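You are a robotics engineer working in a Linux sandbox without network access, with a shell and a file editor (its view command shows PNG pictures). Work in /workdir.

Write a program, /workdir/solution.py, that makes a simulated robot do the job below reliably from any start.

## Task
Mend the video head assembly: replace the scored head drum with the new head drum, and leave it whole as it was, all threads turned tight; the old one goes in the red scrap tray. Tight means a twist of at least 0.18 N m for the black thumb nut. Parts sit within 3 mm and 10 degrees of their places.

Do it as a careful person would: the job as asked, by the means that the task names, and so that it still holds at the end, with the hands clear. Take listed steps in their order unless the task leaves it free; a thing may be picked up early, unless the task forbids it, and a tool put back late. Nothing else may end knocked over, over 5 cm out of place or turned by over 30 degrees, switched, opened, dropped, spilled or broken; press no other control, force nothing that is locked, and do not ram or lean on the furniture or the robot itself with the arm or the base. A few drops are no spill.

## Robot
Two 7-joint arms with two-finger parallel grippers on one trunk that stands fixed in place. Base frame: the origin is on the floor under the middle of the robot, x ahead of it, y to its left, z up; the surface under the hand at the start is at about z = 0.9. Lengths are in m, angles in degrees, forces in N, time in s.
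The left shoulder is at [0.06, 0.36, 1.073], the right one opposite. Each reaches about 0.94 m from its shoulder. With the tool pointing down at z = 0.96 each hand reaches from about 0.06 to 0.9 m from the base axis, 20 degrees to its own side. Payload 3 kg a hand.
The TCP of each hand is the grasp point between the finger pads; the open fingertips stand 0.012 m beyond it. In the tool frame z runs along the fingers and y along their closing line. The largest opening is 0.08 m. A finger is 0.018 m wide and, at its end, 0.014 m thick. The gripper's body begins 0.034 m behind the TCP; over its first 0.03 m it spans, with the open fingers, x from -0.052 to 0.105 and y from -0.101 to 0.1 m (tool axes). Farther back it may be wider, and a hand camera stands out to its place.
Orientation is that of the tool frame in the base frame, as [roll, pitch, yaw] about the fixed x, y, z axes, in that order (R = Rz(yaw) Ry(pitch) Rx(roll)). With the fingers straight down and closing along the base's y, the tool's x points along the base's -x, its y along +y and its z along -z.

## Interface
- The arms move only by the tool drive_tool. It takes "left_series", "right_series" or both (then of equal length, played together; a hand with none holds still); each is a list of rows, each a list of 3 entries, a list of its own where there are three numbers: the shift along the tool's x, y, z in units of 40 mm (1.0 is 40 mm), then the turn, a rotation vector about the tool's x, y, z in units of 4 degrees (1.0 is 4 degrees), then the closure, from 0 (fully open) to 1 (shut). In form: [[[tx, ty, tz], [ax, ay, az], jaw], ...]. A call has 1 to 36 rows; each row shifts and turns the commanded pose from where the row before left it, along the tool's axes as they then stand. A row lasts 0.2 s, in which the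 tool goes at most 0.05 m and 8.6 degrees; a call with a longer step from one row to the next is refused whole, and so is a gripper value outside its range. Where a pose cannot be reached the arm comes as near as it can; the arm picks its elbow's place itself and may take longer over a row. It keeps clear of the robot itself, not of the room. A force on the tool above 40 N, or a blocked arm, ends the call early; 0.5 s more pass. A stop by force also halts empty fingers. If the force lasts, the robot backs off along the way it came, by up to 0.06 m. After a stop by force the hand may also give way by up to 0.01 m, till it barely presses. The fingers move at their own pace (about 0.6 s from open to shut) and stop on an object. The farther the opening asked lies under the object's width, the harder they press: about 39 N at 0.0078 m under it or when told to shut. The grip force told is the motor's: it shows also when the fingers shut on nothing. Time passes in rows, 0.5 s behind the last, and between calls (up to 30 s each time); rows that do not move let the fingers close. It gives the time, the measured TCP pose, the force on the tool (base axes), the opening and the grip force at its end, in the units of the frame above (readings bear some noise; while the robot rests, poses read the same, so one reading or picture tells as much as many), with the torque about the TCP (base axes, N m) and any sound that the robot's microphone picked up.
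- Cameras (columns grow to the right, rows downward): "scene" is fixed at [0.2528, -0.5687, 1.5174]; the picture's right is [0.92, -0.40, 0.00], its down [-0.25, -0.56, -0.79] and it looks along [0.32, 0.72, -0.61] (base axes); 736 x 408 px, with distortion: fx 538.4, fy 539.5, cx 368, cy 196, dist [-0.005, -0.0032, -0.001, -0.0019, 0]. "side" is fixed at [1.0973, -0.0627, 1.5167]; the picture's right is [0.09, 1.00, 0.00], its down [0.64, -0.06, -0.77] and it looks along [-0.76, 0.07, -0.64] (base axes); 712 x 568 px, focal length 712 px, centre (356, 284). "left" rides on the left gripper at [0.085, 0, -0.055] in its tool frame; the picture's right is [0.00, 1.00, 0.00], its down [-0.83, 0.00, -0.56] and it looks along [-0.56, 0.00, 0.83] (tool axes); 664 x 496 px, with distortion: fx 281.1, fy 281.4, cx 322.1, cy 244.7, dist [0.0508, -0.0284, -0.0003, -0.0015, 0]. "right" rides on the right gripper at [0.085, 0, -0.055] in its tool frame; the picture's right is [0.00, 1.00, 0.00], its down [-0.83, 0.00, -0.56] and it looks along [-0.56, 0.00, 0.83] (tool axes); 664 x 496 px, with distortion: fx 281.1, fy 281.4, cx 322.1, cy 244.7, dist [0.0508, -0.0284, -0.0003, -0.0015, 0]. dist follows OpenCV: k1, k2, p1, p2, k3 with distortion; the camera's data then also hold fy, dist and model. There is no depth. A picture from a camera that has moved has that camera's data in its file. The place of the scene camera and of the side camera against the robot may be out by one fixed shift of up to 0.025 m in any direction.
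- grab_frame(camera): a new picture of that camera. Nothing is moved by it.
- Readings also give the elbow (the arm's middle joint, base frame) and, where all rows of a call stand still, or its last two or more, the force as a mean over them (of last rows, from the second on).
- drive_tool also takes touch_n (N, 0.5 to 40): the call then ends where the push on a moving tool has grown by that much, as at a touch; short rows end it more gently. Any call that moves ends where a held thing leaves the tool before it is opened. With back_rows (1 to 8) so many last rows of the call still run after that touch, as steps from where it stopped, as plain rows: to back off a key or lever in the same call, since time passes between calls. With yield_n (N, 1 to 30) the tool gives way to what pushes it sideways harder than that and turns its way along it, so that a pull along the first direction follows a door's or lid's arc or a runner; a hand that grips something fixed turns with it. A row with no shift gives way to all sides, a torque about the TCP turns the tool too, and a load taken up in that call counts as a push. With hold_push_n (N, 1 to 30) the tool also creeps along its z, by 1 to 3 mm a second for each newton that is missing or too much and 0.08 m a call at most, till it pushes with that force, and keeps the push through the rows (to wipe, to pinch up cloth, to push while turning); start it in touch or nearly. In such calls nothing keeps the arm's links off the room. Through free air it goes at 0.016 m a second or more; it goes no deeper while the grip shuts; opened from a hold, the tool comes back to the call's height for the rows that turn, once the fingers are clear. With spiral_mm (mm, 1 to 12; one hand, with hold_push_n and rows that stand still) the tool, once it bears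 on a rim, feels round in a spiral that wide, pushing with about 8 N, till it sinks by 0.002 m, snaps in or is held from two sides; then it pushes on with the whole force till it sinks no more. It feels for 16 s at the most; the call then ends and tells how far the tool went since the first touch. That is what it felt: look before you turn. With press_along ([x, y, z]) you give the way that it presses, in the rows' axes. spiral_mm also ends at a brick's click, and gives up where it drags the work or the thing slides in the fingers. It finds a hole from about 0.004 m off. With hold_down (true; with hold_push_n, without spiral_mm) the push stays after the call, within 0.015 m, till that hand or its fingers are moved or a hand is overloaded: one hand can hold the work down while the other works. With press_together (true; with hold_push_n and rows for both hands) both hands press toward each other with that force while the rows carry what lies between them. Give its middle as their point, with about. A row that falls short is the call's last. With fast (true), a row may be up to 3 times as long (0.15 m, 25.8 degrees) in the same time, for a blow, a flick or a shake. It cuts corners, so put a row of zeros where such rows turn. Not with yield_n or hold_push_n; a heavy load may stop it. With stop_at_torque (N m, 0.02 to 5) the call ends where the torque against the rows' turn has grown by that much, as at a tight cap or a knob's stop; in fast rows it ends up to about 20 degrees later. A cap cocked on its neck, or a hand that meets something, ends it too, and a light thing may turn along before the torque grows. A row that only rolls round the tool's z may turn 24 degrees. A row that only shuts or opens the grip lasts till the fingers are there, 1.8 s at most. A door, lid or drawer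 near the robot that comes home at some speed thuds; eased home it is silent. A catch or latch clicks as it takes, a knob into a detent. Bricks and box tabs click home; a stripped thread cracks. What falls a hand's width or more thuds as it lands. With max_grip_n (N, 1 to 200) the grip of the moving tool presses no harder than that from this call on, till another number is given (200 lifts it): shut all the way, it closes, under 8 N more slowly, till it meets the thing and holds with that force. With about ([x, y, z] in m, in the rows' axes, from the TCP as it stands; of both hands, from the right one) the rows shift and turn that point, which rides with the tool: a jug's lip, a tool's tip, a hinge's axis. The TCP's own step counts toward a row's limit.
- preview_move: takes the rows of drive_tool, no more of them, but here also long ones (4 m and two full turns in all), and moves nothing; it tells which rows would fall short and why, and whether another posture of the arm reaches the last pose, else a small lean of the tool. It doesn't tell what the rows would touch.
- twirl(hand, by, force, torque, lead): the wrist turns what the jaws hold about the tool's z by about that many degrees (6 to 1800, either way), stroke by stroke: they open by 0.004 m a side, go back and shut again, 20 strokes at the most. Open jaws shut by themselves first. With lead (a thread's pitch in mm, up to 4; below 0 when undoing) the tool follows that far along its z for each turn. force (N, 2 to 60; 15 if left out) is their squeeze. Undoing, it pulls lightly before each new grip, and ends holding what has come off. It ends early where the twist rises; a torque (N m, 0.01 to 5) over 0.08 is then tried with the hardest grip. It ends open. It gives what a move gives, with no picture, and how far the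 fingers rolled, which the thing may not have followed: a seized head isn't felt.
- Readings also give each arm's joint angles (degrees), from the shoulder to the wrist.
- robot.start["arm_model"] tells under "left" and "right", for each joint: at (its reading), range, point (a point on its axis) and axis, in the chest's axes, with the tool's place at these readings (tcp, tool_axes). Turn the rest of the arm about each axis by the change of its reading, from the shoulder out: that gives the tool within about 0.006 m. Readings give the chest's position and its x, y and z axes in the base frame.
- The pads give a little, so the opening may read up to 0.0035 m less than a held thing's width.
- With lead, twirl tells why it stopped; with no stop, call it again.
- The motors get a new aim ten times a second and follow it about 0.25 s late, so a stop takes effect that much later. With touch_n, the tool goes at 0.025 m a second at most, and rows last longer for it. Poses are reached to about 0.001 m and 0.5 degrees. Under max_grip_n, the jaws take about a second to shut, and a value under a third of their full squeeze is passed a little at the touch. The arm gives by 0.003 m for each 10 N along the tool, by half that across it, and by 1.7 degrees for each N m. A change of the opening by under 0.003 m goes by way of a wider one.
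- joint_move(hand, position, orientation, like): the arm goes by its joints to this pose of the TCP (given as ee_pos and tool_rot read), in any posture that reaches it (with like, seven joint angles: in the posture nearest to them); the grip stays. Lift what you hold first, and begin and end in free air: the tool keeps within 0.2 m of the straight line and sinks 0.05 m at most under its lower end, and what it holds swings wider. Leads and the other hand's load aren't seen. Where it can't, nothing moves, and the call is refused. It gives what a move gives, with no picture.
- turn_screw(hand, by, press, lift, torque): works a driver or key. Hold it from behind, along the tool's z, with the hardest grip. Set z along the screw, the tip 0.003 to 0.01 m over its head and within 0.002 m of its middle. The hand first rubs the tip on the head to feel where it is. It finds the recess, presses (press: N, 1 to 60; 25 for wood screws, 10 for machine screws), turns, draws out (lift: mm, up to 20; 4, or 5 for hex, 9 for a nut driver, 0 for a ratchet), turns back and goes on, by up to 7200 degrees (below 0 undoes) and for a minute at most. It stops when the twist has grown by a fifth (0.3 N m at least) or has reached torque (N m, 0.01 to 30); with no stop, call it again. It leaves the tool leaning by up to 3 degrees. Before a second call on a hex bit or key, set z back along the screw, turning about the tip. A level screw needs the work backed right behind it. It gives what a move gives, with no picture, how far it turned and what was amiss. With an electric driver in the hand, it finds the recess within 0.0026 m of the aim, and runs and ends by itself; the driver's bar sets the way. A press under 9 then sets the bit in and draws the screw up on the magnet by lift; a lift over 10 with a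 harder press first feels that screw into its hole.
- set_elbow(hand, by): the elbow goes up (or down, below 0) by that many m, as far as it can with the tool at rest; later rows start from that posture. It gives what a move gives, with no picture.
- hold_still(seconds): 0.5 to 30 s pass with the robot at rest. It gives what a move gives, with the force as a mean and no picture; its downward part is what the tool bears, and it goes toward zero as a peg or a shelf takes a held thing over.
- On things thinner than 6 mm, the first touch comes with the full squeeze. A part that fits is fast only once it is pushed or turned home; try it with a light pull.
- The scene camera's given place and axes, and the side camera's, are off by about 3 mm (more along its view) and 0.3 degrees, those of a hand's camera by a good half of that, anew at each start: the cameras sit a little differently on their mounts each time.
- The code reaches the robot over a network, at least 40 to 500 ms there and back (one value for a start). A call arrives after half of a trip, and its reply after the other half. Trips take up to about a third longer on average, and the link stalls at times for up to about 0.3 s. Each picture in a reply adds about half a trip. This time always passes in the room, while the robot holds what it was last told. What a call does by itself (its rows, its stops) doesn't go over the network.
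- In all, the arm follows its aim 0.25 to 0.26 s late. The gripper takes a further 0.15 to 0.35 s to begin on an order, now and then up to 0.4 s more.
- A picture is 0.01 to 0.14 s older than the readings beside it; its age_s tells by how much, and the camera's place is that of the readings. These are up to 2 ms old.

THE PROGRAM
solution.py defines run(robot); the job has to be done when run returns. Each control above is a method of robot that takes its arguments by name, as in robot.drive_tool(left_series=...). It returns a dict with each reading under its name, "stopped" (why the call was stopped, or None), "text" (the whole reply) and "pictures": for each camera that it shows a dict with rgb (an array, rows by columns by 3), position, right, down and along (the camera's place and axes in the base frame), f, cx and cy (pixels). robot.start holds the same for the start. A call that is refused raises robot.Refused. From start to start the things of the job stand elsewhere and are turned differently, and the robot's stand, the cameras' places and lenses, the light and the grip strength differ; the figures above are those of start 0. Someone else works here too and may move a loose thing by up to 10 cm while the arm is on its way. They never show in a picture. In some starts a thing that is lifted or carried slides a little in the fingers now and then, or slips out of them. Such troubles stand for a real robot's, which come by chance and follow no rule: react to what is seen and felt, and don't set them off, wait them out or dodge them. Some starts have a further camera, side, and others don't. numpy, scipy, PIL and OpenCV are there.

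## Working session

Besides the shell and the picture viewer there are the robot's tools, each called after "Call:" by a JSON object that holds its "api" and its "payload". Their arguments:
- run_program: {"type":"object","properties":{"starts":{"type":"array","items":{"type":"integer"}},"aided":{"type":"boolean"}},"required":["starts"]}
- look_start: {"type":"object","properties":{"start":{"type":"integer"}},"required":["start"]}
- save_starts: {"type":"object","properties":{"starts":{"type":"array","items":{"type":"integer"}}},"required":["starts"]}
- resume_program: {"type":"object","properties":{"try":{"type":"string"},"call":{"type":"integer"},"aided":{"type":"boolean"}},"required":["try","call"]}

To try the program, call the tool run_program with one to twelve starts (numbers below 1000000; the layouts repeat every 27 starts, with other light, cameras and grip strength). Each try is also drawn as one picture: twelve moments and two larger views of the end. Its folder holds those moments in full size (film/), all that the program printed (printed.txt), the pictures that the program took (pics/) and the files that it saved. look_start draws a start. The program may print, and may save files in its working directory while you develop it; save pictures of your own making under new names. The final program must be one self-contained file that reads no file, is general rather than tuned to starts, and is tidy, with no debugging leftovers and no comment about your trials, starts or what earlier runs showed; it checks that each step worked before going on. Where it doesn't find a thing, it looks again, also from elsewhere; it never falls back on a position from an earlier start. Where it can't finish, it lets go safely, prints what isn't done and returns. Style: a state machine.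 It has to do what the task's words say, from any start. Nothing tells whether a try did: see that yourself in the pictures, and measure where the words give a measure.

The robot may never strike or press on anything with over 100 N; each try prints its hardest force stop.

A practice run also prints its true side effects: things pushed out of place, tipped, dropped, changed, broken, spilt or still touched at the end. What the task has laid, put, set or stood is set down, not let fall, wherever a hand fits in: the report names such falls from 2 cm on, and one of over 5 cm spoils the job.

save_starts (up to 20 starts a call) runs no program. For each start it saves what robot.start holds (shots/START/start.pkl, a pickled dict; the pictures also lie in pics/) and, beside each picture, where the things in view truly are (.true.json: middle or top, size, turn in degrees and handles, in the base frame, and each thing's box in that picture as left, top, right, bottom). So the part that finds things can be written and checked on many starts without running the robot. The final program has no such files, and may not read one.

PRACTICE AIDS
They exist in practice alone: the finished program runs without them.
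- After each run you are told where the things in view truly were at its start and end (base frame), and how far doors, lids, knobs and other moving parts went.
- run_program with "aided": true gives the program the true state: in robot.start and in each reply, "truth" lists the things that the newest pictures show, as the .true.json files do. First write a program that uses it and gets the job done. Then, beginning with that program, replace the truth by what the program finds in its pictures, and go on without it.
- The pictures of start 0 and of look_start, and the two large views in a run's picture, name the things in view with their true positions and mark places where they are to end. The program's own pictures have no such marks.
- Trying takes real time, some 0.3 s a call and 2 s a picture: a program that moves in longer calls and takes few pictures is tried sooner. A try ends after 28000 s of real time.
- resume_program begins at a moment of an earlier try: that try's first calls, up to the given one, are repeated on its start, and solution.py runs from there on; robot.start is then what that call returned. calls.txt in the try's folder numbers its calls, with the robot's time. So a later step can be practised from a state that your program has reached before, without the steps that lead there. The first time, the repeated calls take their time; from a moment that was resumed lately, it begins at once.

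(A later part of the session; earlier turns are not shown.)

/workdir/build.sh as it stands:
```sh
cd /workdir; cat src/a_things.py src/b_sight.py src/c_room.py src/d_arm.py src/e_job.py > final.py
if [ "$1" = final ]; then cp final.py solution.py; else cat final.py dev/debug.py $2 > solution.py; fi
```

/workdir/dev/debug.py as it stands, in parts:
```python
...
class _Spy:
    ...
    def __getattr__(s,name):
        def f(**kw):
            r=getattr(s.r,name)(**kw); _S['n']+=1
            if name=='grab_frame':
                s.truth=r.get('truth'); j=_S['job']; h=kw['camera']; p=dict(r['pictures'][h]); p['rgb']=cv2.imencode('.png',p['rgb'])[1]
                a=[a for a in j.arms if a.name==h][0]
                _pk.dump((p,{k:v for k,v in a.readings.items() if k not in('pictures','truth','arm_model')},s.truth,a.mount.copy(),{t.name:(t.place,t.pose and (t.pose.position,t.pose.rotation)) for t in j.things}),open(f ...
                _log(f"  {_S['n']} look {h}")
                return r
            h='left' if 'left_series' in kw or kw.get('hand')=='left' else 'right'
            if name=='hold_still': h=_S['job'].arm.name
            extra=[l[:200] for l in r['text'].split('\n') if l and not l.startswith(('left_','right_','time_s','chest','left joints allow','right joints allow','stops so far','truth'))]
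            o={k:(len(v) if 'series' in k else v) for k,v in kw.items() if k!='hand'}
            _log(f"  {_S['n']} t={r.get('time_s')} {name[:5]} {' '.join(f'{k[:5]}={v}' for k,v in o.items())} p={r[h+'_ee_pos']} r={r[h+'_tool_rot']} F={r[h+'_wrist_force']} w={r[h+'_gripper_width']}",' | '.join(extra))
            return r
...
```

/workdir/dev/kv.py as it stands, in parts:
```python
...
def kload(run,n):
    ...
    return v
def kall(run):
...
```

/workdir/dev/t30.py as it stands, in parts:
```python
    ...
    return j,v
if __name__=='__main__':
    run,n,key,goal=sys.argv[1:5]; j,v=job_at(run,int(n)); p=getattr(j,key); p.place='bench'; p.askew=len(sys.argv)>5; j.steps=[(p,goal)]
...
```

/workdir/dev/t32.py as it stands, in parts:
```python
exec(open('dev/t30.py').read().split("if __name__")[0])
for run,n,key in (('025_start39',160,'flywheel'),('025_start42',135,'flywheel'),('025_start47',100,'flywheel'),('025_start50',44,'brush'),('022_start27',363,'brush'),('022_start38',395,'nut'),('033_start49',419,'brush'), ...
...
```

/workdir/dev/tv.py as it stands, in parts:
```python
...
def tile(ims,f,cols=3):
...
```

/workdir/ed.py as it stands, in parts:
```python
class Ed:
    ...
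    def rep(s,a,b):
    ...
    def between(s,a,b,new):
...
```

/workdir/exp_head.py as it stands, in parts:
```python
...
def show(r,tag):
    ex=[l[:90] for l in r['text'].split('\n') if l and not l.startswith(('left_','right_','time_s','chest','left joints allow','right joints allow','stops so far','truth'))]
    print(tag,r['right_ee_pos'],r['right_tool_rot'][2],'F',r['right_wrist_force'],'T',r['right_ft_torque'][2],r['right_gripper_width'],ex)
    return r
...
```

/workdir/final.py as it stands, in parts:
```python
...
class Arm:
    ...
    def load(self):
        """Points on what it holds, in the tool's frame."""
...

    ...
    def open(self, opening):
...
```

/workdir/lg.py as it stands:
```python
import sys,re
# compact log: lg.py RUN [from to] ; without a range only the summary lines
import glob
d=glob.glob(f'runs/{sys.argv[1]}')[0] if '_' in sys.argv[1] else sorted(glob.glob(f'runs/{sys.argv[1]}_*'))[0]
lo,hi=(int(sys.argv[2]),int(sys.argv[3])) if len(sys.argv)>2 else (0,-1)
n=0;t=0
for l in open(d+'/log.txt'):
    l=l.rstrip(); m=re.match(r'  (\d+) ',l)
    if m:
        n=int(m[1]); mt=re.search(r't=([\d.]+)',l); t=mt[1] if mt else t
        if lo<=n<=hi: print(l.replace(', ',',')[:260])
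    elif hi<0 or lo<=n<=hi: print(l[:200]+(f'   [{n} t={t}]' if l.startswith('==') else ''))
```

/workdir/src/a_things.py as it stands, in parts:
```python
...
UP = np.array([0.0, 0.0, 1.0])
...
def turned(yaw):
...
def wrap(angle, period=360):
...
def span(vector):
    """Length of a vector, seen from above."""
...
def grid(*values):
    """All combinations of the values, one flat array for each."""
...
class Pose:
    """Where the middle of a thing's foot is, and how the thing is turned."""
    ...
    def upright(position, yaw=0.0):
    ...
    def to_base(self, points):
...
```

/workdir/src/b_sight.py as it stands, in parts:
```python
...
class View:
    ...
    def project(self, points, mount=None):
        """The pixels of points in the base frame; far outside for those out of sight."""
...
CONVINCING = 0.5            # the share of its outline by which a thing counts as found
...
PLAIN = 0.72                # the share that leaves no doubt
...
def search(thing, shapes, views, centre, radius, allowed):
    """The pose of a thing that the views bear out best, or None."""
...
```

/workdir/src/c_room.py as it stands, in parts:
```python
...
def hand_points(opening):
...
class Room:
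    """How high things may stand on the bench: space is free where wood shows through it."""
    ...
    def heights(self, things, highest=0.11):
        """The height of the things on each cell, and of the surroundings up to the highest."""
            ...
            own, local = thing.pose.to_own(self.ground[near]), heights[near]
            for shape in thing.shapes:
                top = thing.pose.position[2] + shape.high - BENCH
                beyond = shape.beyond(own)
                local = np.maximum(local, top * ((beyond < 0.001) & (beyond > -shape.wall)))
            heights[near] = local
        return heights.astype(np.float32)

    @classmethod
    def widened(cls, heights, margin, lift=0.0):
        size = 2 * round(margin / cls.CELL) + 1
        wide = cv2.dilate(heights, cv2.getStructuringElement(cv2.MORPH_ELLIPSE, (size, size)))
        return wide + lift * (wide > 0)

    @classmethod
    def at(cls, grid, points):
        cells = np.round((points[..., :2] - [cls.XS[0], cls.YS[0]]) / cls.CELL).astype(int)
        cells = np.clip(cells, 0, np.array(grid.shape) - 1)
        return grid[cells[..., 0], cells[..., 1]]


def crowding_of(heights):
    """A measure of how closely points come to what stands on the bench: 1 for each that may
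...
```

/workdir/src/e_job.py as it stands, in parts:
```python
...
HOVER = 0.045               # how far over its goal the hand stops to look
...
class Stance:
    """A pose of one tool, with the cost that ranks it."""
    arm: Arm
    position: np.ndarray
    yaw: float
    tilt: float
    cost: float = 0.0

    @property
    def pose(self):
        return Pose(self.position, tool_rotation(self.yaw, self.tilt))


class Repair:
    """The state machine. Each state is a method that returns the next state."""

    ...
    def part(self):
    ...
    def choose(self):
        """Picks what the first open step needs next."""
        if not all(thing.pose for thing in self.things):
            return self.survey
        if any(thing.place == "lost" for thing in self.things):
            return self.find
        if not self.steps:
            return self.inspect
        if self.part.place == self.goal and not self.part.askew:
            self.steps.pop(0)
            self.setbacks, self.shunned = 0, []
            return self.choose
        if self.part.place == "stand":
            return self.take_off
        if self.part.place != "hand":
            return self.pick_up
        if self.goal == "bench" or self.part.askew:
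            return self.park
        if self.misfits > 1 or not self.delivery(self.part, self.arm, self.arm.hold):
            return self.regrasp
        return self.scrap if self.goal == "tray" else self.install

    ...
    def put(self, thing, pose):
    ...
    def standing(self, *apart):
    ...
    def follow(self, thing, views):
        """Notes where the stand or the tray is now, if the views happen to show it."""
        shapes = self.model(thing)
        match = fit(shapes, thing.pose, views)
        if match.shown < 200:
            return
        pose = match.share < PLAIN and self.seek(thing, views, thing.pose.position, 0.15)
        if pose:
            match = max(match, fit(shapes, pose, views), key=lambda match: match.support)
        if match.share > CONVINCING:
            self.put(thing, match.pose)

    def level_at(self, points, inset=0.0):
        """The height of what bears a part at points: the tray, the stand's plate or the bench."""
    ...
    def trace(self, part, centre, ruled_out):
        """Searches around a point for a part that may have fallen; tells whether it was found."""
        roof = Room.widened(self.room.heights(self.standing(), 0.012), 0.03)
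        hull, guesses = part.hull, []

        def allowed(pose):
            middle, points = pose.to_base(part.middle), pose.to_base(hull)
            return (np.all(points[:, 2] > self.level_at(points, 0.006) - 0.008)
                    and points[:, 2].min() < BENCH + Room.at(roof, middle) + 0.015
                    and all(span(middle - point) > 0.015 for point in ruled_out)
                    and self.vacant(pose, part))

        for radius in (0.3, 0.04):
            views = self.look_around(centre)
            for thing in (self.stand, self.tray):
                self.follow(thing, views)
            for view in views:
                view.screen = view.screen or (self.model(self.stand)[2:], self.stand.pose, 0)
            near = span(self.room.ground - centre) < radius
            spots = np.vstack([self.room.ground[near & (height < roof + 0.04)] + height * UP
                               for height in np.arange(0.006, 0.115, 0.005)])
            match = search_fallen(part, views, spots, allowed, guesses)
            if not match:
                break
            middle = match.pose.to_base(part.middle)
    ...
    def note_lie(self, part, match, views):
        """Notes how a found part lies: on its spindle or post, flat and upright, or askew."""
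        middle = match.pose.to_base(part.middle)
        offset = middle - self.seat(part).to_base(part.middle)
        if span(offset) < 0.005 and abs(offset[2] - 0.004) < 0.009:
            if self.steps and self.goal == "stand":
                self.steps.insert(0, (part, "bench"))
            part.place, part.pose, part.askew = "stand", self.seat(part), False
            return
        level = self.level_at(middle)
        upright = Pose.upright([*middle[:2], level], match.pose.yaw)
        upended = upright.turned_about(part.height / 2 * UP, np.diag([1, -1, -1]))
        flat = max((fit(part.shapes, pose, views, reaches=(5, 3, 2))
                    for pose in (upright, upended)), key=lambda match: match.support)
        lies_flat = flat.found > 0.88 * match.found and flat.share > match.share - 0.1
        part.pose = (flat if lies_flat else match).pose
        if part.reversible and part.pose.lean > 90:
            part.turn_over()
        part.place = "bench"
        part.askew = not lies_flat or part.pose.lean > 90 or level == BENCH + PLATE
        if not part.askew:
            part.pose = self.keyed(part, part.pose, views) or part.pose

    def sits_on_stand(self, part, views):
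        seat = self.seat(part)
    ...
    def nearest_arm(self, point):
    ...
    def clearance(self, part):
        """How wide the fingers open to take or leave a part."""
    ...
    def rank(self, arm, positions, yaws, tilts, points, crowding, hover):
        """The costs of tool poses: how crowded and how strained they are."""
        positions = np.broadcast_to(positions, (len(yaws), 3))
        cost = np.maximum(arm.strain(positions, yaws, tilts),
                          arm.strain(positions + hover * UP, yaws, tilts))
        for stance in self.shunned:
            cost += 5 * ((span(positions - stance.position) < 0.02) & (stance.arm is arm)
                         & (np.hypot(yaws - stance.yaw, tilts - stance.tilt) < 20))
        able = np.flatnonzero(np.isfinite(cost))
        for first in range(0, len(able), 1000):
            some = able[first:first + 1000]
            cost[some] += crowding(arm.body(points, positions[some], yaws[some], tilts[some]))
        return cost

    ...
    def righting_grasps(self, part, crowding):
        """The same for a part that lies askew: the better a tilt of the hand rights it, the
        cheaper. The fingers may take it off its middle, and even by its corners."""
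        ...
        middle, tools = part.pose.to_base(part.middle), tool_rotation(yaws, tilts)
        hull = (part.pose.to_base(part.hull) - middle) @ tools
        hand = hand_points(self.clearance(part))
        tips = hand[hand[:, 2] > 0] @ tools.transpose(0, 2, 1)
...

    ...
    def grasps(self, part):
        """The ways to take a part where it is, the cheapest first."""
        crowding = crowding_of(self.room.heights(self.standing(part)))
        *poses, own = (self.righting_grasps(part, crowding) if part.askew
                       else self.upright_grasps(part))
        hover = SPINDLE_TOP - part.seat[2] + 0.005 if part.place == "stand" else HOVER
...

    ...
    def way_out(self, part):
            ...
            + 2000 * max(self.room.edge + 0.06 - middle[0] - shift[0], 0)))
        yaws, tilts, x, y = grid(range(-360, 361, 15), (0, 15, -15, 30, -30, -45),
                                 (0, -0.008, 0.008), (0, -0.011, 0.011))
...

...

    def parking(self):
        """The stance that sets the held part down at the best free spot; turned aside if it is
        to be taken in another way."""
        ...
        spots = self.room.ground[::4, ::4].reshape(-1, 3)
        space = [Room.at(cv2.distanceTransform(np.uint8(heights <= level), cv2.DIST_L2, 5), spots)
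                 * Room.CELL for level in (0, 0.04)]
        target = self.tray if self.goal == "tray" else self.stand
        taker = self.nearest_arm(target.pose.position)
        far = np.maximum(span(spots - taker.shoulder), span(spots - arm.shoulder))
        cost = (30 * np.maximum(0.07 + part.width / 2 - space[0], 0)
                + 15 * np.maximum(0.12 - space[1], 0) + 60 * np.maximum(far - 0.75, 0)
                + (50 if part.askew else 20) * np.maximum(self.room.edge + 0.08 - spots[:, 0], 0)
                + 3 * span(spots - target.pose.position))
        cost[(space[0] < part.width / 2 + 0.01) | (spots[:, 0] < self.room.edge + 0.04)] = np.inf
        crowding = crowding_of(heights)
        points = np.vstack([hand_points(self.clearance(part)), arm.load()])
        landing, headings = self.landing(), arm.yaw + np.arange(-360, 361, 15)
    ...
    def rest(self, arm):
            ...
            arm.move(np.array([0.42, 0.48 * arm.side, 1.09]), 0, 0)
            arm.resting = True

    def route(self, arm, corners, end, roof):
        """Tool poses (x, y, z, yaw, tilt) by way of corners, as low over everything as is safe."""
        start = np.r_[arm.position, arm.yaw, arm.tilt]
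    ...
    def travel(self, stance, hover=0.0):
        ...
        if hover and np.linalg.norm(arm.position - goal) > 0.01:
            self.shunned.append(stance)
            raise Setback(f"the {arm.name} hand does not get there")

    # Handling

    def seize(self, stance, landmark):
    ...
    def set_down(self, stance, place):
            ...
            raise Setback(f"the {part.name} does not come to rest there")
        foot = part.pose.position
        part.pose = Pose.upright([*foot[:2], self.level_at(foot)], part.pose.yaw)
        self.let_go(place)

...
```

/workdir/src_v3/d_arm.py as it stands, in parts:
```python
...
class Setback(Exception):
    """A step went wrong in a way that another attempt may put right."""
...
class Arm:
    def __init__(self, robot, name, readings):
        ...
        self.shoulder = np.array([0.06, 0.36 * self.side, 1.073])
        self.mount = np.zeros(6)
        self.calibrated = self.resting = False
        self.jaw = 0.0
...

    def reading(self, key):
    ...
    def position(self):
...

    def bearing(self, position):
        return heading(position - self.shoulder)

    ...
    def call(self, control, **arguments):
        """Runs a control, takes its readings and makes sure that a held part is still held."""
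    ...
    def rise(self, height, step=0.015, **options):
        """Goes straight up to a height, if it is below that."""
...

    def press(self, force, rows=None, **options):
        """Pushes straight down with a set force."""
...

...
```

```bash
cd /workdir; python3 rec.py 035_start71 | grep -v "NUDGE shift" | uniq | cut -c1-130
```

```text
21  !! park: Setback INJECTED drop of the brush
35  TRACE brush bench askew=False err=[ 0.3 -0. 0. ] yaw=0.7 lean=0.0/0 at=[-160.1 36.9 10.5]
35  GRASP right [749.9 -38.4 993.5] yaw=88 tilt=0 cost=1.84
43  GRASP right [750. -38.8 993.5] yaw=88 tilt=0 cost=0.89
55  SPOT right [620. 48. 917.] yaw=199 tilt=-0 cost=0.59
57  !! park: Setback INJECTED drop of the nut
71  TRACE nut bench askew=err=[0.3 0.6 0. ] yaw=88.0 lean=0.0/0 at=[ 1.6 -49.6 26.6]
71  GRASP right [698.2 -30.1 938.2] yaw=174 tilt=-15 cost=1.66
78  SPOT right [619. 34.3 921.4] yaw=114 tilt=-15 cost=0.46
93  TRACE nut bench askew=False err=[0.9 1. 0. ] yaw=52.1 lean=0.0/0 at=[ -44.4 -141.2 8.6]
93  GRASP right [750.6 -38.6 981.5] yaw=69 tilt=0 cost=1.86
103  SPOT right [604.3 -63.3 916. ] yaw=68 tilt=-0 cost=0.80
110  GRASP right [749.7 -39.2 965.5] yaw=68 tilt=0 cost=0.54
118  !! scrap: Setback INJECTED drop of the scored drum
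125  TRACE scored drum bench askew=False err=[0.4 0.1 0. ] yaw=-50.1 lean=0.0/180 at=[108.3 -34.2 8. ]
125  GRASP right [ 694.4 -137.9 915.5] yaw=79 tilt=0 cost=0.30
141  GRASP left [723.8 132.5 915.5] yaw=-130 tilt=0 cost=1.00
155  SPOT left [603.9 144.1 916.7] yaw=-69 tilt=-0 cost=0.86
162  !! regrasp: new drum needs another grasp
162  GRASP right [605.4 144.5 915.5] yaw=91 tilt=0 cost=1.00
178  !! install: Setback INJECTED drop of the new drum
186  TRACE new drum bench askew=False err=[ 0.3 -0.2 0. ] yaw=-0.4 lean=0.0/0 at=[-18.1 -84.2 8. ]
186  GRASP right [671.3 -4.2 915.5] yaw=-8 tilt=0 cost=0.15
193  !! pick_up: right hand met something on its way down
193  GRASP right [671.4 -4.1 915.5] yaw=172 tilt=0 cost=2.20
200  !! pick_up: right hand met something on its way down
200  GRASP left [671. -4. 915.5] yaw=-8 tilt=0 cost=1.12
210  !! pick_up: left hand met something on its way down
210  GRASP left [671.5 -3.8 915.5] yaw=-28 tilt=0 cost=0.64
217  !! pick_up: left hand met something on its way down
217  GRASP left [671.3 -4.1 915.5] yaw=-188 tilt=0 cost=1.16
224  !! pick_up: left hand met something on its way down
224  GRASP right [671.2 -3.8 915.5] yaw=-28 tilt=5 cost=2.10
232  !! pick_up: right hand met something on its way down
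232  GRASP right [671.1 -4.3 915.5] yaw=-8 tilt=20 cost=2.30
237  !! pick_up: right hand met something on its way down
237  GRASP right [671.4 -4.3 915.5] yaw=-8 tilt=0 cost=5.12
243  !! pick_up: right hand met something on its way down
243  GRASP right [671.2 -4.4 915.5] yaw=172 tilt=-20 cost=2.98
249  !! pick_up: right hand met something on its way down
249  GRASP left [671.2 -4.1 915.5] yaw=-8 tilt=20 cost=3.26
262  SPOT left [603.5 143.3 917.2] yaw=51 tilt=20 cost=0.86
269  !! regrasp: new drum needs another grasp
269  GRASP right [604.5 144.6 915.5] yaw=211 tilt=0 cost=1.03
317  !! pick_up: nut has moved
317  GRASP right [641.1 -51.9 915.5] yaw=29 tilt=0 cost=0.00
358  !! nudge: brush was hemmed in
366  TRACE brush bench askew=False err=[0.5 0.4 0. ] yaw=0.8 lean=0.0/0 at=[-192.6 39.8 10.5]
366  GRASP left [828.1 142.1 915.5] yaw=-71 tilt=0 cost=155.02
366  NUDGE left [829. 142.1 932.4] yaw=0 tilt=30 cost=4.56
372  !! nudge: brush was hemmed in
380  TRACE brush bench askew=False err=[0.7 0.5 0. ] yaw=0.6 lean=0.0/0 at=[-223.8 25.3 10.5]
380  GRASP left [820.2 176.3 915.5] yaw=-71 tilt=0 cost=523.56
380  GRASP left [816.3 175.4 917.4] yaw=-167 tilt=-30 cost=12.50
386  !! pick_up: left hand met something on its way down
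394  TRACE brush bench askew=False err=[0.6 0.8 0. ] yaw=-0.0 lean=0.0/0 at=[-222.2 26.1 10.5]
394  GRASP left [820.9 173.5 915.5] yaw=-72 tilt=-5 cost=497.47
394  NUDGE left [812.9 173.5 930. ] yaw=-180 tilt=0 cost=2.89
400  !! nudge: brush was hemmed in
408  TRACE brush bench askew=False err=[0.2 0.1 0. ] yaw=0.3 lean=0.0/0 at=[-249.6 20.4 10.5]
408  GRASP left [820.6 201.8 915.5] yaw=-72 tilt=0 cost=601.80
408  NUDGE left [812.6 190.8 930. ] yaw=-180 tilt=0 cost=3.32
414  !! nudge: brush was hemmed in
422  TRACE brush bench askew=False err=[0.6 0.1 0. ] yaw=0.0 lean=0.0/0 at=[-281.1 15.3 10.5]
422  GRASP left [821.9 233.7 915.5] yaw=-72 tilt=-5 cost=679.71
422  GRASP left [808.5 227.8 916.9] yaw=24 tilt=25 cost=3.24
428  !! pick_up: left hand met something on its way down
436  TRACE brush bench askew=False err=[1. 0.7 0. ] yaw=0.1 lean=0.0/0 at=[-278.3 16. 10.5]
436  GRASP left [822.7 231.9 915.5] yaw=-76 tilt=0 cost=648.11
436  NUDGE left [814.7 220.9 930. ] yaw=-180 tilt=0 cost=3.32
442  !! nudge: brush was hemmed in
450  TRACE brush bench askew=False err=[0.7 0.5 0. ] yaw=-0.2 lean=0.0/0 at=[-284.9 15. 10.5]
450  GRASP left [822.3 237.7 915.5] yaw=-76 tilt=-10 cost=636.76
450  NUDGE left [814.3 226.7 930. ] yaw=-180 tilt=0 cost=3.09
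456  !! nudge: brush was hemmed in
464  TRACE brush bench askew=False err=[0.3 0. 0. ] yaw=-0.6 lean=0.0/0 at=[-312.4 -0.1 10.5]
464  GRASP left [814.8 268.2 915.5] yaw=-77 tilt=15 cost=400.88
464  GRASP left [801. 263.3 916.9] yaw=19 tilt=25 cost=2.79
470  !! pick_up: left hand met something on its way down
478  TRACE brush bench askew=False err=[1. 0.5 0. ] yaw=0.1 lean=0.0/0 at=[-311. 1.3 10.5]
478  GRASP left [815.7 266.3 915.5] yaw=-81 tilt=25 cost=445.75
478  NUDGE left [813.7 277.2 932.4] yaw=-165 tilt=-30 cost=3.14
484  !! nudge: brush was hemmed in
492  TRACE brush bench askew=False err=[0.3 0.6 0. ] yaw=0.1 lean=0.0/0 at=[-337.2 -0.6 10.5]
492  GRASP left [817. 293.4 915.5] yaw=-81 tilt=25 cost=377.49
492  NUDGE left [817.9 293.4 932.4] yaw=0 tilt=30 cost=3.34
498  !! nudge: brush was hemmed in
506  TRACE brush bench askew=False err=[0.5 0.7 0. ] yaw=-0.1 lean=0.0/0 at=[-373. -9.5 10.5]
506  GRASP left [817.4 329.4 915.5] yaw=-83 tilt=-5 cost=57.52
506  GRASP left [803.2 326.1 916.9] yaw=-167 tilt=-25 cost=2.95
512  !! pick_up: left hand met something on its way down
520  TRACE brush bench askew=False err=[0.5 0.1 0. ] yaw=0.6 lean=0.0/0 at=[-371.7 -8. 10.5]
520  GRASP left [817.8 328.7 915.5] yaw=-84 tilt=0 cost=58.88
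520  NUDGE left [818.7 317.7 932.4] yaw=0 tilt=30 cost=8.40
526  !! nudge: brush was hemmed in
534  TRACE brush bench askew=False err=[ 1.1 -0.4 0. ] yaw=0.4 lean=0.0/0 at=[-402.3 -14.1 10.5]
534  GRASP left [819.3 360.2 915.5] yaw=-85 tilt=-25 cost=382.94
534  NUDGE left [811.3 368.3 932.1] yaw=-150 tilt=-45 cost=7.72
540  !! nudge: brush was hemmed in
```

```bash
cd /workdir; grep -n -E "FALLEN|TRACE" runs/035_start56/log.txt | sed -n 8,22p | cut -c1-110; python3 lg.py 035_start71 186 200 | cut -c1-170; cat > /tmp/a.py <<'E'
exec(open('dev/t30.py').read().split("if __name__")[0])
ims=[]
for run,ns in (('035_start71',[184,189,364]),('035_start56',[170,172,174])):
    al=kall(run)
    for n in ns:
        n=min(al,key=lambda a:abs(a-n)); v=kload(run,n)
        ims.append(cv2.putText(cv2.resize(v.picture['rgb'][...,::-1],None,fx=.7,fy=.7,interpolation=cv2.INTER_AREA),str(n),(5,18),0,0.6,(0,255,255),2))
tile(ims,'v/a.png')
for n in (209,222,227,244):
    n=min(kall('035_start56'),key=lambda a:abs(a-n)); v=kload('035_start56',n); print(n,v.r['right_joint angles'],v.r['right_elbow'],v.r['right_ee_pos'])
s=pickle.load(open(sorted(glob.glob('shots/*/start.pkl'))[0],'rb'))
for h in ('left','right'):
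    m=s['arm_model'][h]; print(h,[(j['range'],j['at'],j['axis']) for j in m['joints']] if 'joints' in m else m)
E
python3 /tmp/a.py
```

```text
243:  TRACE False new drum lost askew=True err=[ -5.6  -5.5 -19. ] yaw=-174.0 lean=0.0/90 at=[152.4 -20.7   8.
251:  FALLEN None
252:  TRACE False new drum lost askew=True err=[ -5.6  -5.5 -19. ] yaw=-174.0 lean=0.0/90 at=[152.6 -20.6   8.
259:  FALLEN 0.67/411 err=[ 44.7 169.3  23.3] yaw=-159.9 lean=99.3/90
266:  FALLEN 0.69/415 err=[ 34.2 155.7  14.6] yaw=4.8 lean=89.3/90
267:  TRACE False new drum lost askew=True err=[ -5.6  -5.5 -19. ] yaw=-174.0 lean=0.0/90 at=[151.7 -20.1   8.
274:  FALLEN 0.80/465 err=[ 1.3  2.2 -2.2] yaw=-0.2 lean=89.2/90
281:  FALLEN 0.80/447 err=[ 1.2  0.1 -0.4] yaw=180.0 lean=89.7/90
282:  TRACE True new drum bench askew=True err=[ 1.2  0.1 -0.4] yaw=180.0 lean=89.7/90 at=[145.1 -16.2  26.6]
308:  FALLEN 1.00/465 err=[ 0.8  0.1 -0.9] yaw=154.4 lean=0.4/0
309:  TRACE True new drum bench askew=False err=[0.6 0.1 0. ] yaw=-0.6 lean=0.0/0 at=[521.9 196.    8. ]
  186 look right
  FALLEN 1.00/465 err=[ 0.3 -0.3 -0.2] yaw=38.6 lean=2.1/0
  TRACE True new drum bench askew=False err=[ 0.3 -0.2  0. ] yaw=-0.4 lean=0.0/0 at=[-18.1 -84.2   8. ]
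== pick_up new drum   [186 t=612.1]
  GRASP right [671.3  -4.2 915.5] yaw=-8 tilt=0 cost=0.15
  187 t=624.5 drive right=1 p=[0.6729,-0.0243,1.0608] r=[-179.9,0.1,159.0] F=[-0.1,0.1,0.8] w=0.0716
  188 t=626.1 drive right=4 p=[0.6702,-0.0026,0.9682] r=[-179.7,-0.1,171.7] F=[0.2,0.2,0.8] w=0.0716
  189 t=627.2 drive right=1 p=[0.6714,-0.0053,0.9614] r=[179.5,0.1,171.6] F=[0.8,0.0,-0.2] w=0.0716
  190 look right
  LOC new drum 0.99/155 err=[ 0.4 -0.1  0. ] yaw=-0.2 lean=0.0/0
  191 t=628.7 drive right=1 p=[0.6719,-0.0035,0.9501] r=[-179.8,0.0,171.6] F=[-0.7,0.1,1.1] w=0.0716
  192 t=630.9 drive right=7 touch=5 p=[0.6724,-0.0051,0.9259] r=[-179.7,0.0,171.6] F=[-0.7,1.0,0.9] w=0.0716 stopped in row 7 (right hand): the force on the tool changed 
  193 t=632.2 drive right=3 p=[0.6719,-0.0059,0.9588] r=[179.6,0.1,171.6] F=[0.3,-0.6,0.0] w=0.0716
  !! pick_up: Setback the right hand met something on its way down
== pick_up new drum   [193 t=632.2]
  GRASP right [671.4  -4.1 915.5] yaw=172 tilt=0 cost=2.20
  194 t=633.4 drive right=1 p=[0.6723,-0.0057,0.9704] r=[-179.6,-0.2,171.6] F=[-0.3,0.3,-1.0] w=0.0716
  195 t=639.1 drive right=25 p=[0.6709,-0.0031,0.9674] r=[-179.9,-0.1,-7.7] F=[-0.9,0.1,-0.2] w=0.0716
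  196 t=640.1 drive right=1 p=[0.6703,-0.0042,0.9611] r=[-179.8,-0.1,-8.4] F=[-0.4,-0.4,0.4] w=0.0716
  197 look right
  LOC new drum 1.00/155 err=[-0. -0.  0.] yaw=-0.2 lean=0.0/0
  198 t=641.6 drive right=1 p=[0.6713,-0.0034,0.9505] r=[-179.9,0.0,-8.3] F=[-0.2,0.2,0.6] w=0.0716
  199 t=643.8 drive right=8 touch=5 p=[0.6715,-0.0042,0.9262] r=[180.0,0.0,-8.4] F=[-1.2,-0.1,0.9] w=0.0716 stopped in row 7 (right hand): the force on the tool changed b
  200 t=645.2 drive right=3 p=[0.6715,-0.0057,0.9589] r=[-179.9,0.0,-8.4] F=[-0.7,0.2,-0.7] w=0.0716
  !! pick_up: Setback the right hand met something on its way down
== pick_up new drum   [200 t=645.2]
  GRASP left [671.   -4.  915.5] yaw=-8 tilt=0 cost=1.12
205 [-118.4, -9.8, 132.6, 110.7, 7.9, 63.0, -175.7] [0.165, -0.2954, 1.3755] [0.6211, -0.1949, 1.0648]
222 [-150.6, -50.5, 102.8, 85.6, 49.4, 83.0, -25.9] [0.3217, -0.3034, 1.2618] [0.6816, -0.6218, 1.0594]
227 [-152.0, -54.7, 109.9, 91.4, 53.2, 73.4, -46.8] [0.3386, -0.3, 1.2335] [0.6827, -0.6245, 0.9606]
244 [-164.1, -80.7, 90.5, 60.0, 81.7, 94.0, -41.2] [0.3824, -0.3535, 1.1235] [0.7766, -0.6242, 0.9569]
left {'at': [11.91, 4.73, 4.99, 93.16, -0.41, 82.13, 16.94], 'range': [[-164.0, 164.0], [-99.0, 99.0], [-164.0, 164.0], [6.0, 174.0], [-164.0, 164.0], [-33.0, 179.0], [-209.0, 119.0]], 'point': [[0.06, 0.36, 0.0], [0.06, 0.36, 0.0], [0.0855, 0.3546, 0.3149], [0.1641, 0.3307, 0.3082], [0.539, 0.2172, 0.3373], [0.539, 0.2172, 0.3373], [0.6232, 0.1915, 0.2303]], 'axis': [[0.0, 0.0, -1.0], [0.2064, 0.9785, 0.0], [-0.0806, 0.017, -0.9966], [0.2904, 0.9569, -0.0072], [-0.9476, 0.2886, 0.1369], [0.2914, 0.9566, 0.0], [0.0, 0.0, 1.0]], 'slides': [False, False, False, False, False, False, False], 'tcp': [0.6232, 0.1915, 0.1303], 'tool_axes': [[-1.0, -0.0001, 0.0], [-0.0001, 1.0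, 0.0], [0.0, 0.0, -1.0]]}
right {'at': [9.43, -4.77, 5.57, 101.8, 0.47, 82.94, 14.93], 'range': [[-164.0, 164.0], [-99.0, 99.0], [-164.0, 164.0], [6.0, 174.0], [-164.0, 164.0], [-33.0, 179.0], [-209.0, 119.0]], 'point': [[0.06, -0.36, 0.0], [0.06, -0.36, 0.0], [0.0341, -0.3643, 0.3149], [0.1135, -0.343, 0.3217], [0.4913, -0.2416, 0.3564], [0.4913, -0.2416, 0.3564], [0.5764, -0.2189, 0.2494]], 'axis': [[0.0, 0.0, 1.0], [-0.1639, 0.9865, 0.0], [-0.082, -0.0136, 0.9965], [-0.2585, 0.966, -0.0081], [0.9589, 0.2556, -0.1228], [-0.2576, 0.9663, 0.0], [0.0001, 0.0, -1.0]], 'slides': [False, False, False, False, False, False, False], 'tcp': [0.5764, -0.2189, 0.1494], 'tool_axes': [[-1.0, 0.0, -0.0001], [0.0, 1.0, 0.0], [0.0001, 0.0, -1.0]]}
```

View /workdir/v/a.png

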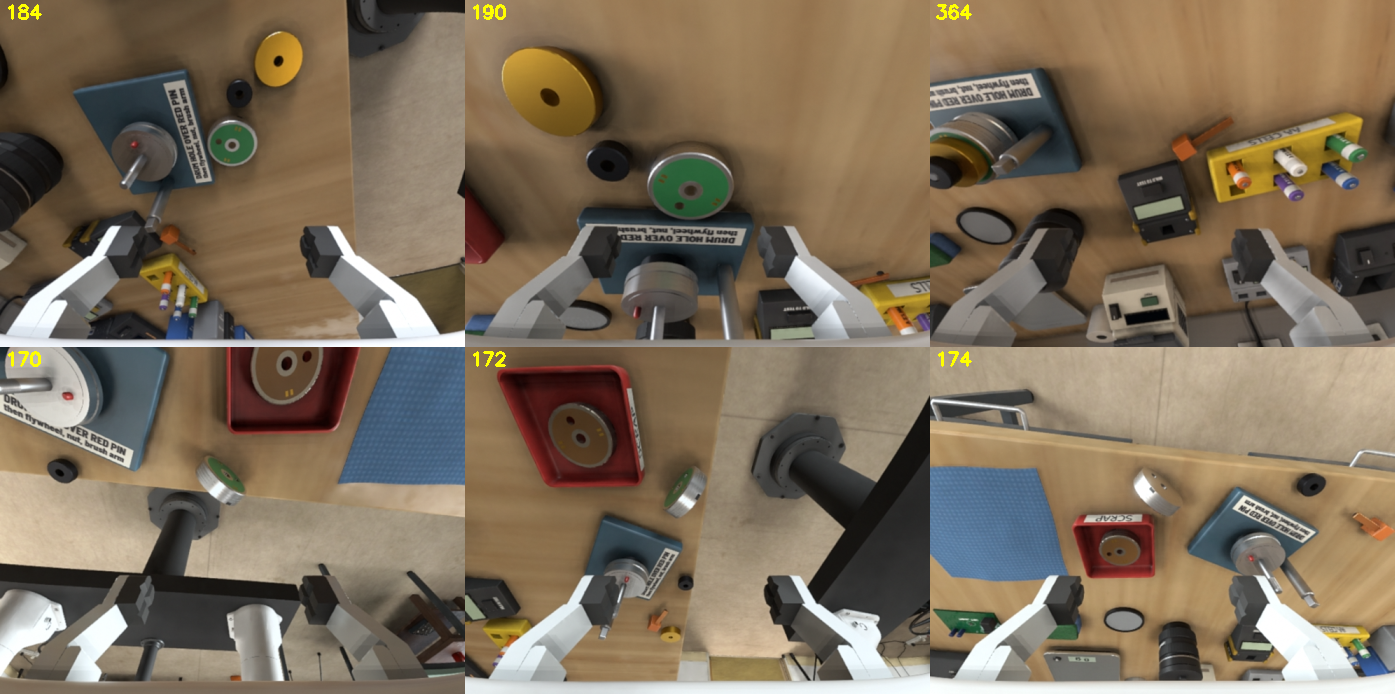

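```bash
cd /workdir; cat > /tmp/a.py <<'E'
exec(open('dev/t30.py').read().split("if __name__")[0])
import re
for d in sorted(glob.glob('runs/035_*')+glob.glob('runs/020_*')):
    run=d[5:]; L=open(d+'/log.txt').read()
    e=re.search(r'edge=([\d.]+)',L)[1]; cloth=None; J={'left':[],'right':[]}
    for f in sorted(glob.glob(d+'/k_*.pkl')):
        p,r,t,m,th=pickle.load(open(f,'rb'))
        for x in t or []:
            if x['name']=='lens cloth': cloth=x['centre'][0]
        for h in J: J[h].append(r[h+'_joint angles'])
    sp=[round(float(x)) for x in re.findall(r'SPOT \w+ \[ *([\d.]+)',L)]
    print(run,'edge',e,'cloth',cloth,'spots',sp,'|',*[f"{h[0]} j1 {np.min(J[h],0)[0]:.0f}..{np.max(J[h],0)[0]:.0f} j3 {np.min(J[h],0)[2]:.0f}..{np.max(J[h],0)[2]:.0f} j5 {np.abs(J[h]).max(0)[4]:.0f}" for h in J], 'limits',len(re.findall('at its end',L)))
v=kload('035_start56',174)
for x in np.arange(0.55,0.61,0.01): print(round(x,2),v.project(np.array([[x,-0.2,0.9]])).round()*0.7)
E
python3 /tmp/a.py
```

```text
020_start1 edge 0.580 cloth 0.723 spots [684, 748, 668] | l j1 -18..34 j3 -13..27 j5 18 r j1 -4..20 j3 -14..7 j5 8 limits 0
020_start10 edge 0.488 cloth 0.623 spots [572, 588, 556] | l j1 -14..54 j3 -31..28 j5 18 r j1 -15..18 j3 -11..42 j5 26 limits 0
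020_start2 edge 0.576 cloth 0.723 spots [652, 620, 684, 620] | l j1 -15..35 j3 -13..35 j5 21 r j1 -50..14 j3 -10..48 j5 25 limits 0
020_start26 edge 0.488 cloth 0.623 spots [636, 572, 572] | l j1 -26..40 j3 -8..29 j5 19 r j1 -14..30 j3 -12..47 j5 33 limits 0
020_start3 edge 0.532 cloth 0.673 spots [636, 588, 700, 700, 700, 700, 684, 635] | l j1 -9..38 j3 -9..30 j5 19 r j1 -17..25 j3 -8..43 j5 26 limits 0
020_start4 edge 0.620 cloth 0.773 spots [796, 700, 748, 668, 667, 701] | l j1 -16..37 j3 -26..29 j5 20 r j1 -31..28 j3 -12..33 j5 23 limits 0
020_start6 edge 0.576 cloth 0.723 spots [668, 668, 620] | l j1 -7..12 j3 -10..10 j5 6 r j1 -2..34 j3 2..29 j5 20 limits 0
020_start7 edge 0.488 cloth 0.623 spots [636, 572, 668] | l j1 -22..30 j3 -4..52 j5 16 r j1 -8..12 j3 -10..10 j5 6 limits 0
020_start8 edge 0.532 cloth 0.673 spots [604, 572, 570, 572] | l j1 -9..50 j3 -20..27 j5 20 r j1 -51..19 j3 -10..68 j5 46 limits 0
020_start9 edge 0.580 cloth 0.723 spots [620, 620, 620] | l j1 -17..28 j3 -11..42 j5 31 r j1 -11..30 j3 -6..30 j5 24 limits 0
035_start56 edge 0.576 cloth 0.723 spots [652, 620, 620, 700, 615, 684] | l j1 -8..42 j3 -21..26 j5 19 r j1 -164..15 j3 -10..133 j5 82 limits 35
035_start63 edge 0.576 cloth 0.723 spots [668, 732, 668] | l j1 -13..52 j3 -33..28 j5 23 r j1 -54..19 j3 -8..49 j5 34 limits 0
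035_start65 edge 0.532 cloth 0.673 spots [604, 716, 604, 662, 632, 612] | l j1 -15..72 j3 -53..29 j5 33 r j1 -42..24 j3 -8..40 j5 25 limits 0
035_start66 edge 0.580 cloth 0.723 spots [748, 668, 667, 672, 671, 764, 651, 740] | l j1 -135..23 j3 -13..128 j5 65 r j1 -138..30 j3 -11..130 j5 52 limits 0
035_start67 edge 0.488 cloth 0.623 spots [588, 652, 668, 723, 574, 586, 625] | l j1 -9..35 j3 -21..28 j5 22 r j1 -40..23 j3 -12..52 j5 28 limits 0
035_start68 edge 0.580 cloth 0.723 spots [668, 661, 656, 620, 650, 649, 650, 620, 620] | l j1 -31..31 j3 -13..52 j5 30 r j1 -29..21 j3 1..39 j5 21 limits 0
035_start69 edge 0.576 cloth 0.723 spots [668, 716, 715, 720, 764, 620, 783, 684] | l j1 -15..34 j3 -24..28 j5 19 r j1 -22..27 j3 -14..33 j5 21 limits 0
035_start70 edge 0.488 cloth 0.623 spots [572, 668, 668, 635, 646, 595] | l j1 -67..30 j3 -18..88 j5 58 r j1 -113..16 j3 -11..117 j5 36 limits 0
035_start71 edge 0.532 cloth 0.673 spots [620, 620, 619, 604, 604, 604] | l j1 -142..29 j3 -3..141 j5 45 r j1 -62..32 j3 -11..57 j5 63 limits 0
035_start72 edge 0.532 cloth 0.673 spots [604, 588] | l j1 -4..28 j3 -28..32 j5 18 r j1 -25..27 j3 -10..53 j5 39 limits 0
035_start73 edge 0.532 cloth 0.673 spots [620, 572, 572, 633, 628, 615, 752, 576, 724, 576] | l j1 -16..39 j3 -17..44 j5 20 r j1 -28..28 j3 -10..47 j5 34 limits 0
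035_start74 edge 0.576 cloth 0.723 spots [668, 676, 667, 687, 780, 780, 668] | l j1 -22..30 j3 -14..33 j5 29 r j1 -54..20 j3 -10..47 j5 34 limits 0
0.55 [[233.8  65.8]]
0.56 [[232.4  77. ]]
0.57 [[231.   88.2]]
0.58 [[230.3  98. ]]
0.59 [[228.9 107.8]]
0.6 [[228.2 116.9]]
```

```bash
cd /workdir; cat > /tmp/e.py <<'E'
from ed import Ed
with Ed('src/d_arm.py') as e:
    e.rep('''        self.mount = np.zeros(6)
''','''        self.posture = self.reading("joint angles")
        self.mount = np.zeros(6)
''')
    e.rep('''    def bearing(self, position):
''','''    @property
    def wound_up(self):
        """Whether the shoulder has turned so far round that it may come to its end."""
        return abs(self.reading("joint angles")[0]) > 90

    def bearing(self, position):
''')
    e.rep('''    def press(self, force, rows=None''','''    def unwind(self):
        """Takes the arm back to its first posture, with the tool ending where it is."""
        self.call("joint_move", hand=self.name, position=self.position.tolist(),
                  orientation=self.reading("tool_rot").tolist(), like=self.posture.tolist())

    def press(self, force, rows=None''')
with Ed('src/e_job.py') as e:
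    e.rep('''            return self.survey
        if any(thing.place == "lost"''','''            return self.survey
        if self.arm and self.arm.wound_up and not self.arm.part:
            self.rest(self.arm)
        if any(thing.place == "lost"''')
    e.rep('''            arm.resting = True
''','''            arm.resting = True
            if arm.wound_up:
                arm.unwind()
''')
    e.rep('''        """Notes where the stand or the tray is now, if the views happen to show it."""''',
          '''        """Notes where an upright thing is now, if the views happen to show it."""''')
    e.rep('''        if match.shown < 200:
''','''        if match.shown < (100 if thing.seat else 200):
''')
    e.rep('''        if match.share > CONVINCING:
            self.put(thing, match.pose)

    def level_at''','''        if match.share > (PLAIN if thing.seat else CONVINCING):
            self.put(thing, match.pose)

    def level_at''')
    e.rep('''            for thing in (self.stand, self.tray):
                self.follow(thing, views)
''','''            for thing in self.standing():
                if thing.place == "bench" and not thing.askew:
                    self.follow(thing, views)
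''')
    e.rep("hull, guesses = part.hull, []","hull, guesses = part.hull, [part.pose]")
    e.rep('''        foot = part.pose.position
        part.pose = Pose.upright([*foot[:2], self.level_at(foot)], part.pose.yaw)
''','''        if not part.askew:
            foot = part.pose.position
            part.pose = Pose.upright([*foot[:2], self.level_at(foot)], part.pose.yaw)
''')
    e.rep('''            cost += 5 * ((span(positions - stance.position) < 0.02) & (stance.arm is arm)
                         & (np.hypot(yaws - stance.yaw, tilts - stance.tilt) < 20))
''','''            same = (np.hypot(yaws - stance.yaw, tilts - stance.tilt) < 20) & (stance.arm is arm)
            alike = np.abs(wrap(yaws - stance.yaw, 180)) < 25
            cost += (span(positions - stance.position) < 0.02) * (3 * same + 2 * alike)
''')
    e.rep('''            self.shunned.append(stance)
            arm.rise(stance.position[2] + HOVER)
            raise Setback(f"the {arm.name} hand met something on its way down")''','''            self.shunned.append(stance)
            if self.part.place == "bench":
                self.part.place = "lost"
            arm.rise(stance.position[2] + HOVER)
            raise Setback(f"the {arm.name} hand met something on its way down")''')
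    e.rep('''        hull = (part.pose.to_base(part.hull) - middle) @ tools
''','''        hull = np.vstack([part.pose.to_base(part.hull) - middle - way_down * UP
                          for way_down in (0, 0.007, 0.014)]) @ tools
''')
    e.between('''        crowding = crowding_of(self.room.heights(self.standing(part)))
        hull, middle = part.pose.to_base(part.hull), part.pose.to_base(part.middle)
''','''        yaws, tilts, x, y = grid(range(-360''','''        heights = self.room.heights(self.standing(part))
        crowding = crowding_of(heights)
        hull, middle = part.pose.to_base(part.hull), part.pose.to_base(part.middle)
        shifts = np.array([0.045 * turned(angle)[:, 0] for angle in range(0, 360, 15)])
        cost = (sum(crowding(hull + share * shifts[:, None]) for share in (0.25, 0.5, 0.75, 1))
                + 20 * self.tightness(part, middle + shifts, heights)
                + 2000 * np.maximum(self.room.edge + 0.05 - middle[0] - shifts[:, 0], 0))
        shift = shifts[cost.argmin()]
''')
    e.between('''        space = [Room.at(cv2.distanceTransform''','''        crowding = crowding_of(heights)
        points = np.vstack([hand_points(self.clearance(part)), arm.load()])''','''        target = self.tray if self.goal == "tray" else self.stand
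        taker = self.nearest_arm(target.pose.position)
        far = np.maximum(span(spots - taker.shoulder), span(spots - arm.shoulder))
        cost = (self.tightness(part, spots, heights) + 60 * np.maximum(far - 0.75, 0)
                + 3 * span(spots - target.pose.position))
        cost[Room.space(heights > 0, spots) < part.width / 2 + 0.01] = np.inf
        cost[spots[:, 0] < self.room.edge + 0.04] = np.inf
''')
    e.rep('''    def parking(self):
''','''    def tightness(self, part, spots, heights):
        """A cost for leaving a part at spots: near other things, or near the bench's edge."""
        return (30 * np.maximum(0.07 + part.width / 2 - Room.space(heights > 0, spots), 0)
                + 15 * np.maximum(0.12 - Room.space(heights > 0.04, spots), 0)
                + (50 if part.askew else 20) * np.maximum(self.room.edge + 0.08 - spots[:, 0], 0))

    def parking(self):
''')
with Ed('src/c_room.py') as e:
    e.rep('''    @classmethod
    def at(cls''','''    @classmethod
    def space(cls, taken, points):
        """How far points are from the nearest cell that is taken."""
        return cls.CELL * cls.at(cv2.distanceTransform(np.uint8(~taken), cv2.DIST_L2, 5), points)

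    @classmethod
    def at(cls''')
E
PYTHONPATH=. python3 /tmp/e.py; sh build.sh debug; for f in src/*.py; do awk -v f=$f 'length>100{print f":"NR": "$0}' $f; done; cat dev/t32.py; sed -n '1,/def one/p' dev/t28.py
```

```text
exec(open('dev/t30.py').read().split("if __name__")[0])
for run,n,key in (('025_start39',160,'flywheel'),('025_start42',135,'flywheel'),('025_start47',100,'flywheel'),('025_start50',44,'brush'),('022_start27',363,'brush'),('022_start38',395,'nut'),('033_start49',419,'brush'),('033_start27',44,'brush')):
    n=max(m for m in kall(run) if m<=n+6*(run[:3]=='033')); j,v=job_at(run,n); p=getattr(j,key); p.place='bench'; p.askew=True; j.steps=[(p,'bench')]
    t0=time.time(); g=j.grasp_for(p); mid=p.pose.to_base(p.middle); t1=time.time()-t0
    s,sh=j.way_out(p); S=j.stand.pose
    print(run,key,'at',S.to_own(mid)*1000,f'lean={p.pose.lean:.0f} | grasp {g.arm.name} off={(g.position-mid)@S.rotation*1000} yaw={wrap(g.yaw-S.yaw):.0f} tilt={g.tilt} c={g.cost:.1f} t={t1:.0f}',f'| nudge {sh@S.rotation*1000} yaw={wrap(s.yaw-S.yaw):.0f} tilt={s.tilt} c={s.cost:.1f} t={time.time()-t0-t1:.0f}')
# offline: trace + grasp plan + landing on the drop dataset
exec(open('dev/ob.py').read())
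from multiprocessing import Pool
cv2.setNumThreads(1)
class Fake: Refused=KeyError
def setpose(a,g):
    a.readings.update({a.name+'_ee_pos':g.position,a.name+'_tool_rot':Rotation.from_matrix(g.pose.rotation).as_euler('xyz',degrees=True),a.name+'_joint angles':[0]*6+[a.side*(g.yaw-a.bearing(g.position))]})
def job_of(c):
    vs,x,T=views_of(c); f=Fake(); f.start=vs[0].r; j=Repair(f)
    for k in T:
        t=getattr(j,k); t.place,t.pose=T[k].place,T[k].pose
        if k!=c['key'] and t.seat and t.place!='stand':
            p=next(filter(None,(truepose(v,k) for v in vs)),None)
            if p and p.tilt<5: t.pose=p; t.place='bench'
    for n in kall(c['run']):
        if n<=c['ns'][-1]: j.room.carve(kload(c['run'],n)) if n<25 or n>c['ns'][0]-20 else None
    for t in (j.stand,j.tray): j.room.forget(t)
    j.room.find_edge(j.stand.pose.position)
    j.arm=[a for a in j.arms if a.name==vs[0].hand][0]
    p=getattr(j,c['key']); p.place='lost'; j.steps=[(p,'bench')]
    it=iter([vs[:3],vs]); j.look_around=lambda c:next(it)
    return j,p,vs,x
def one(c):
```

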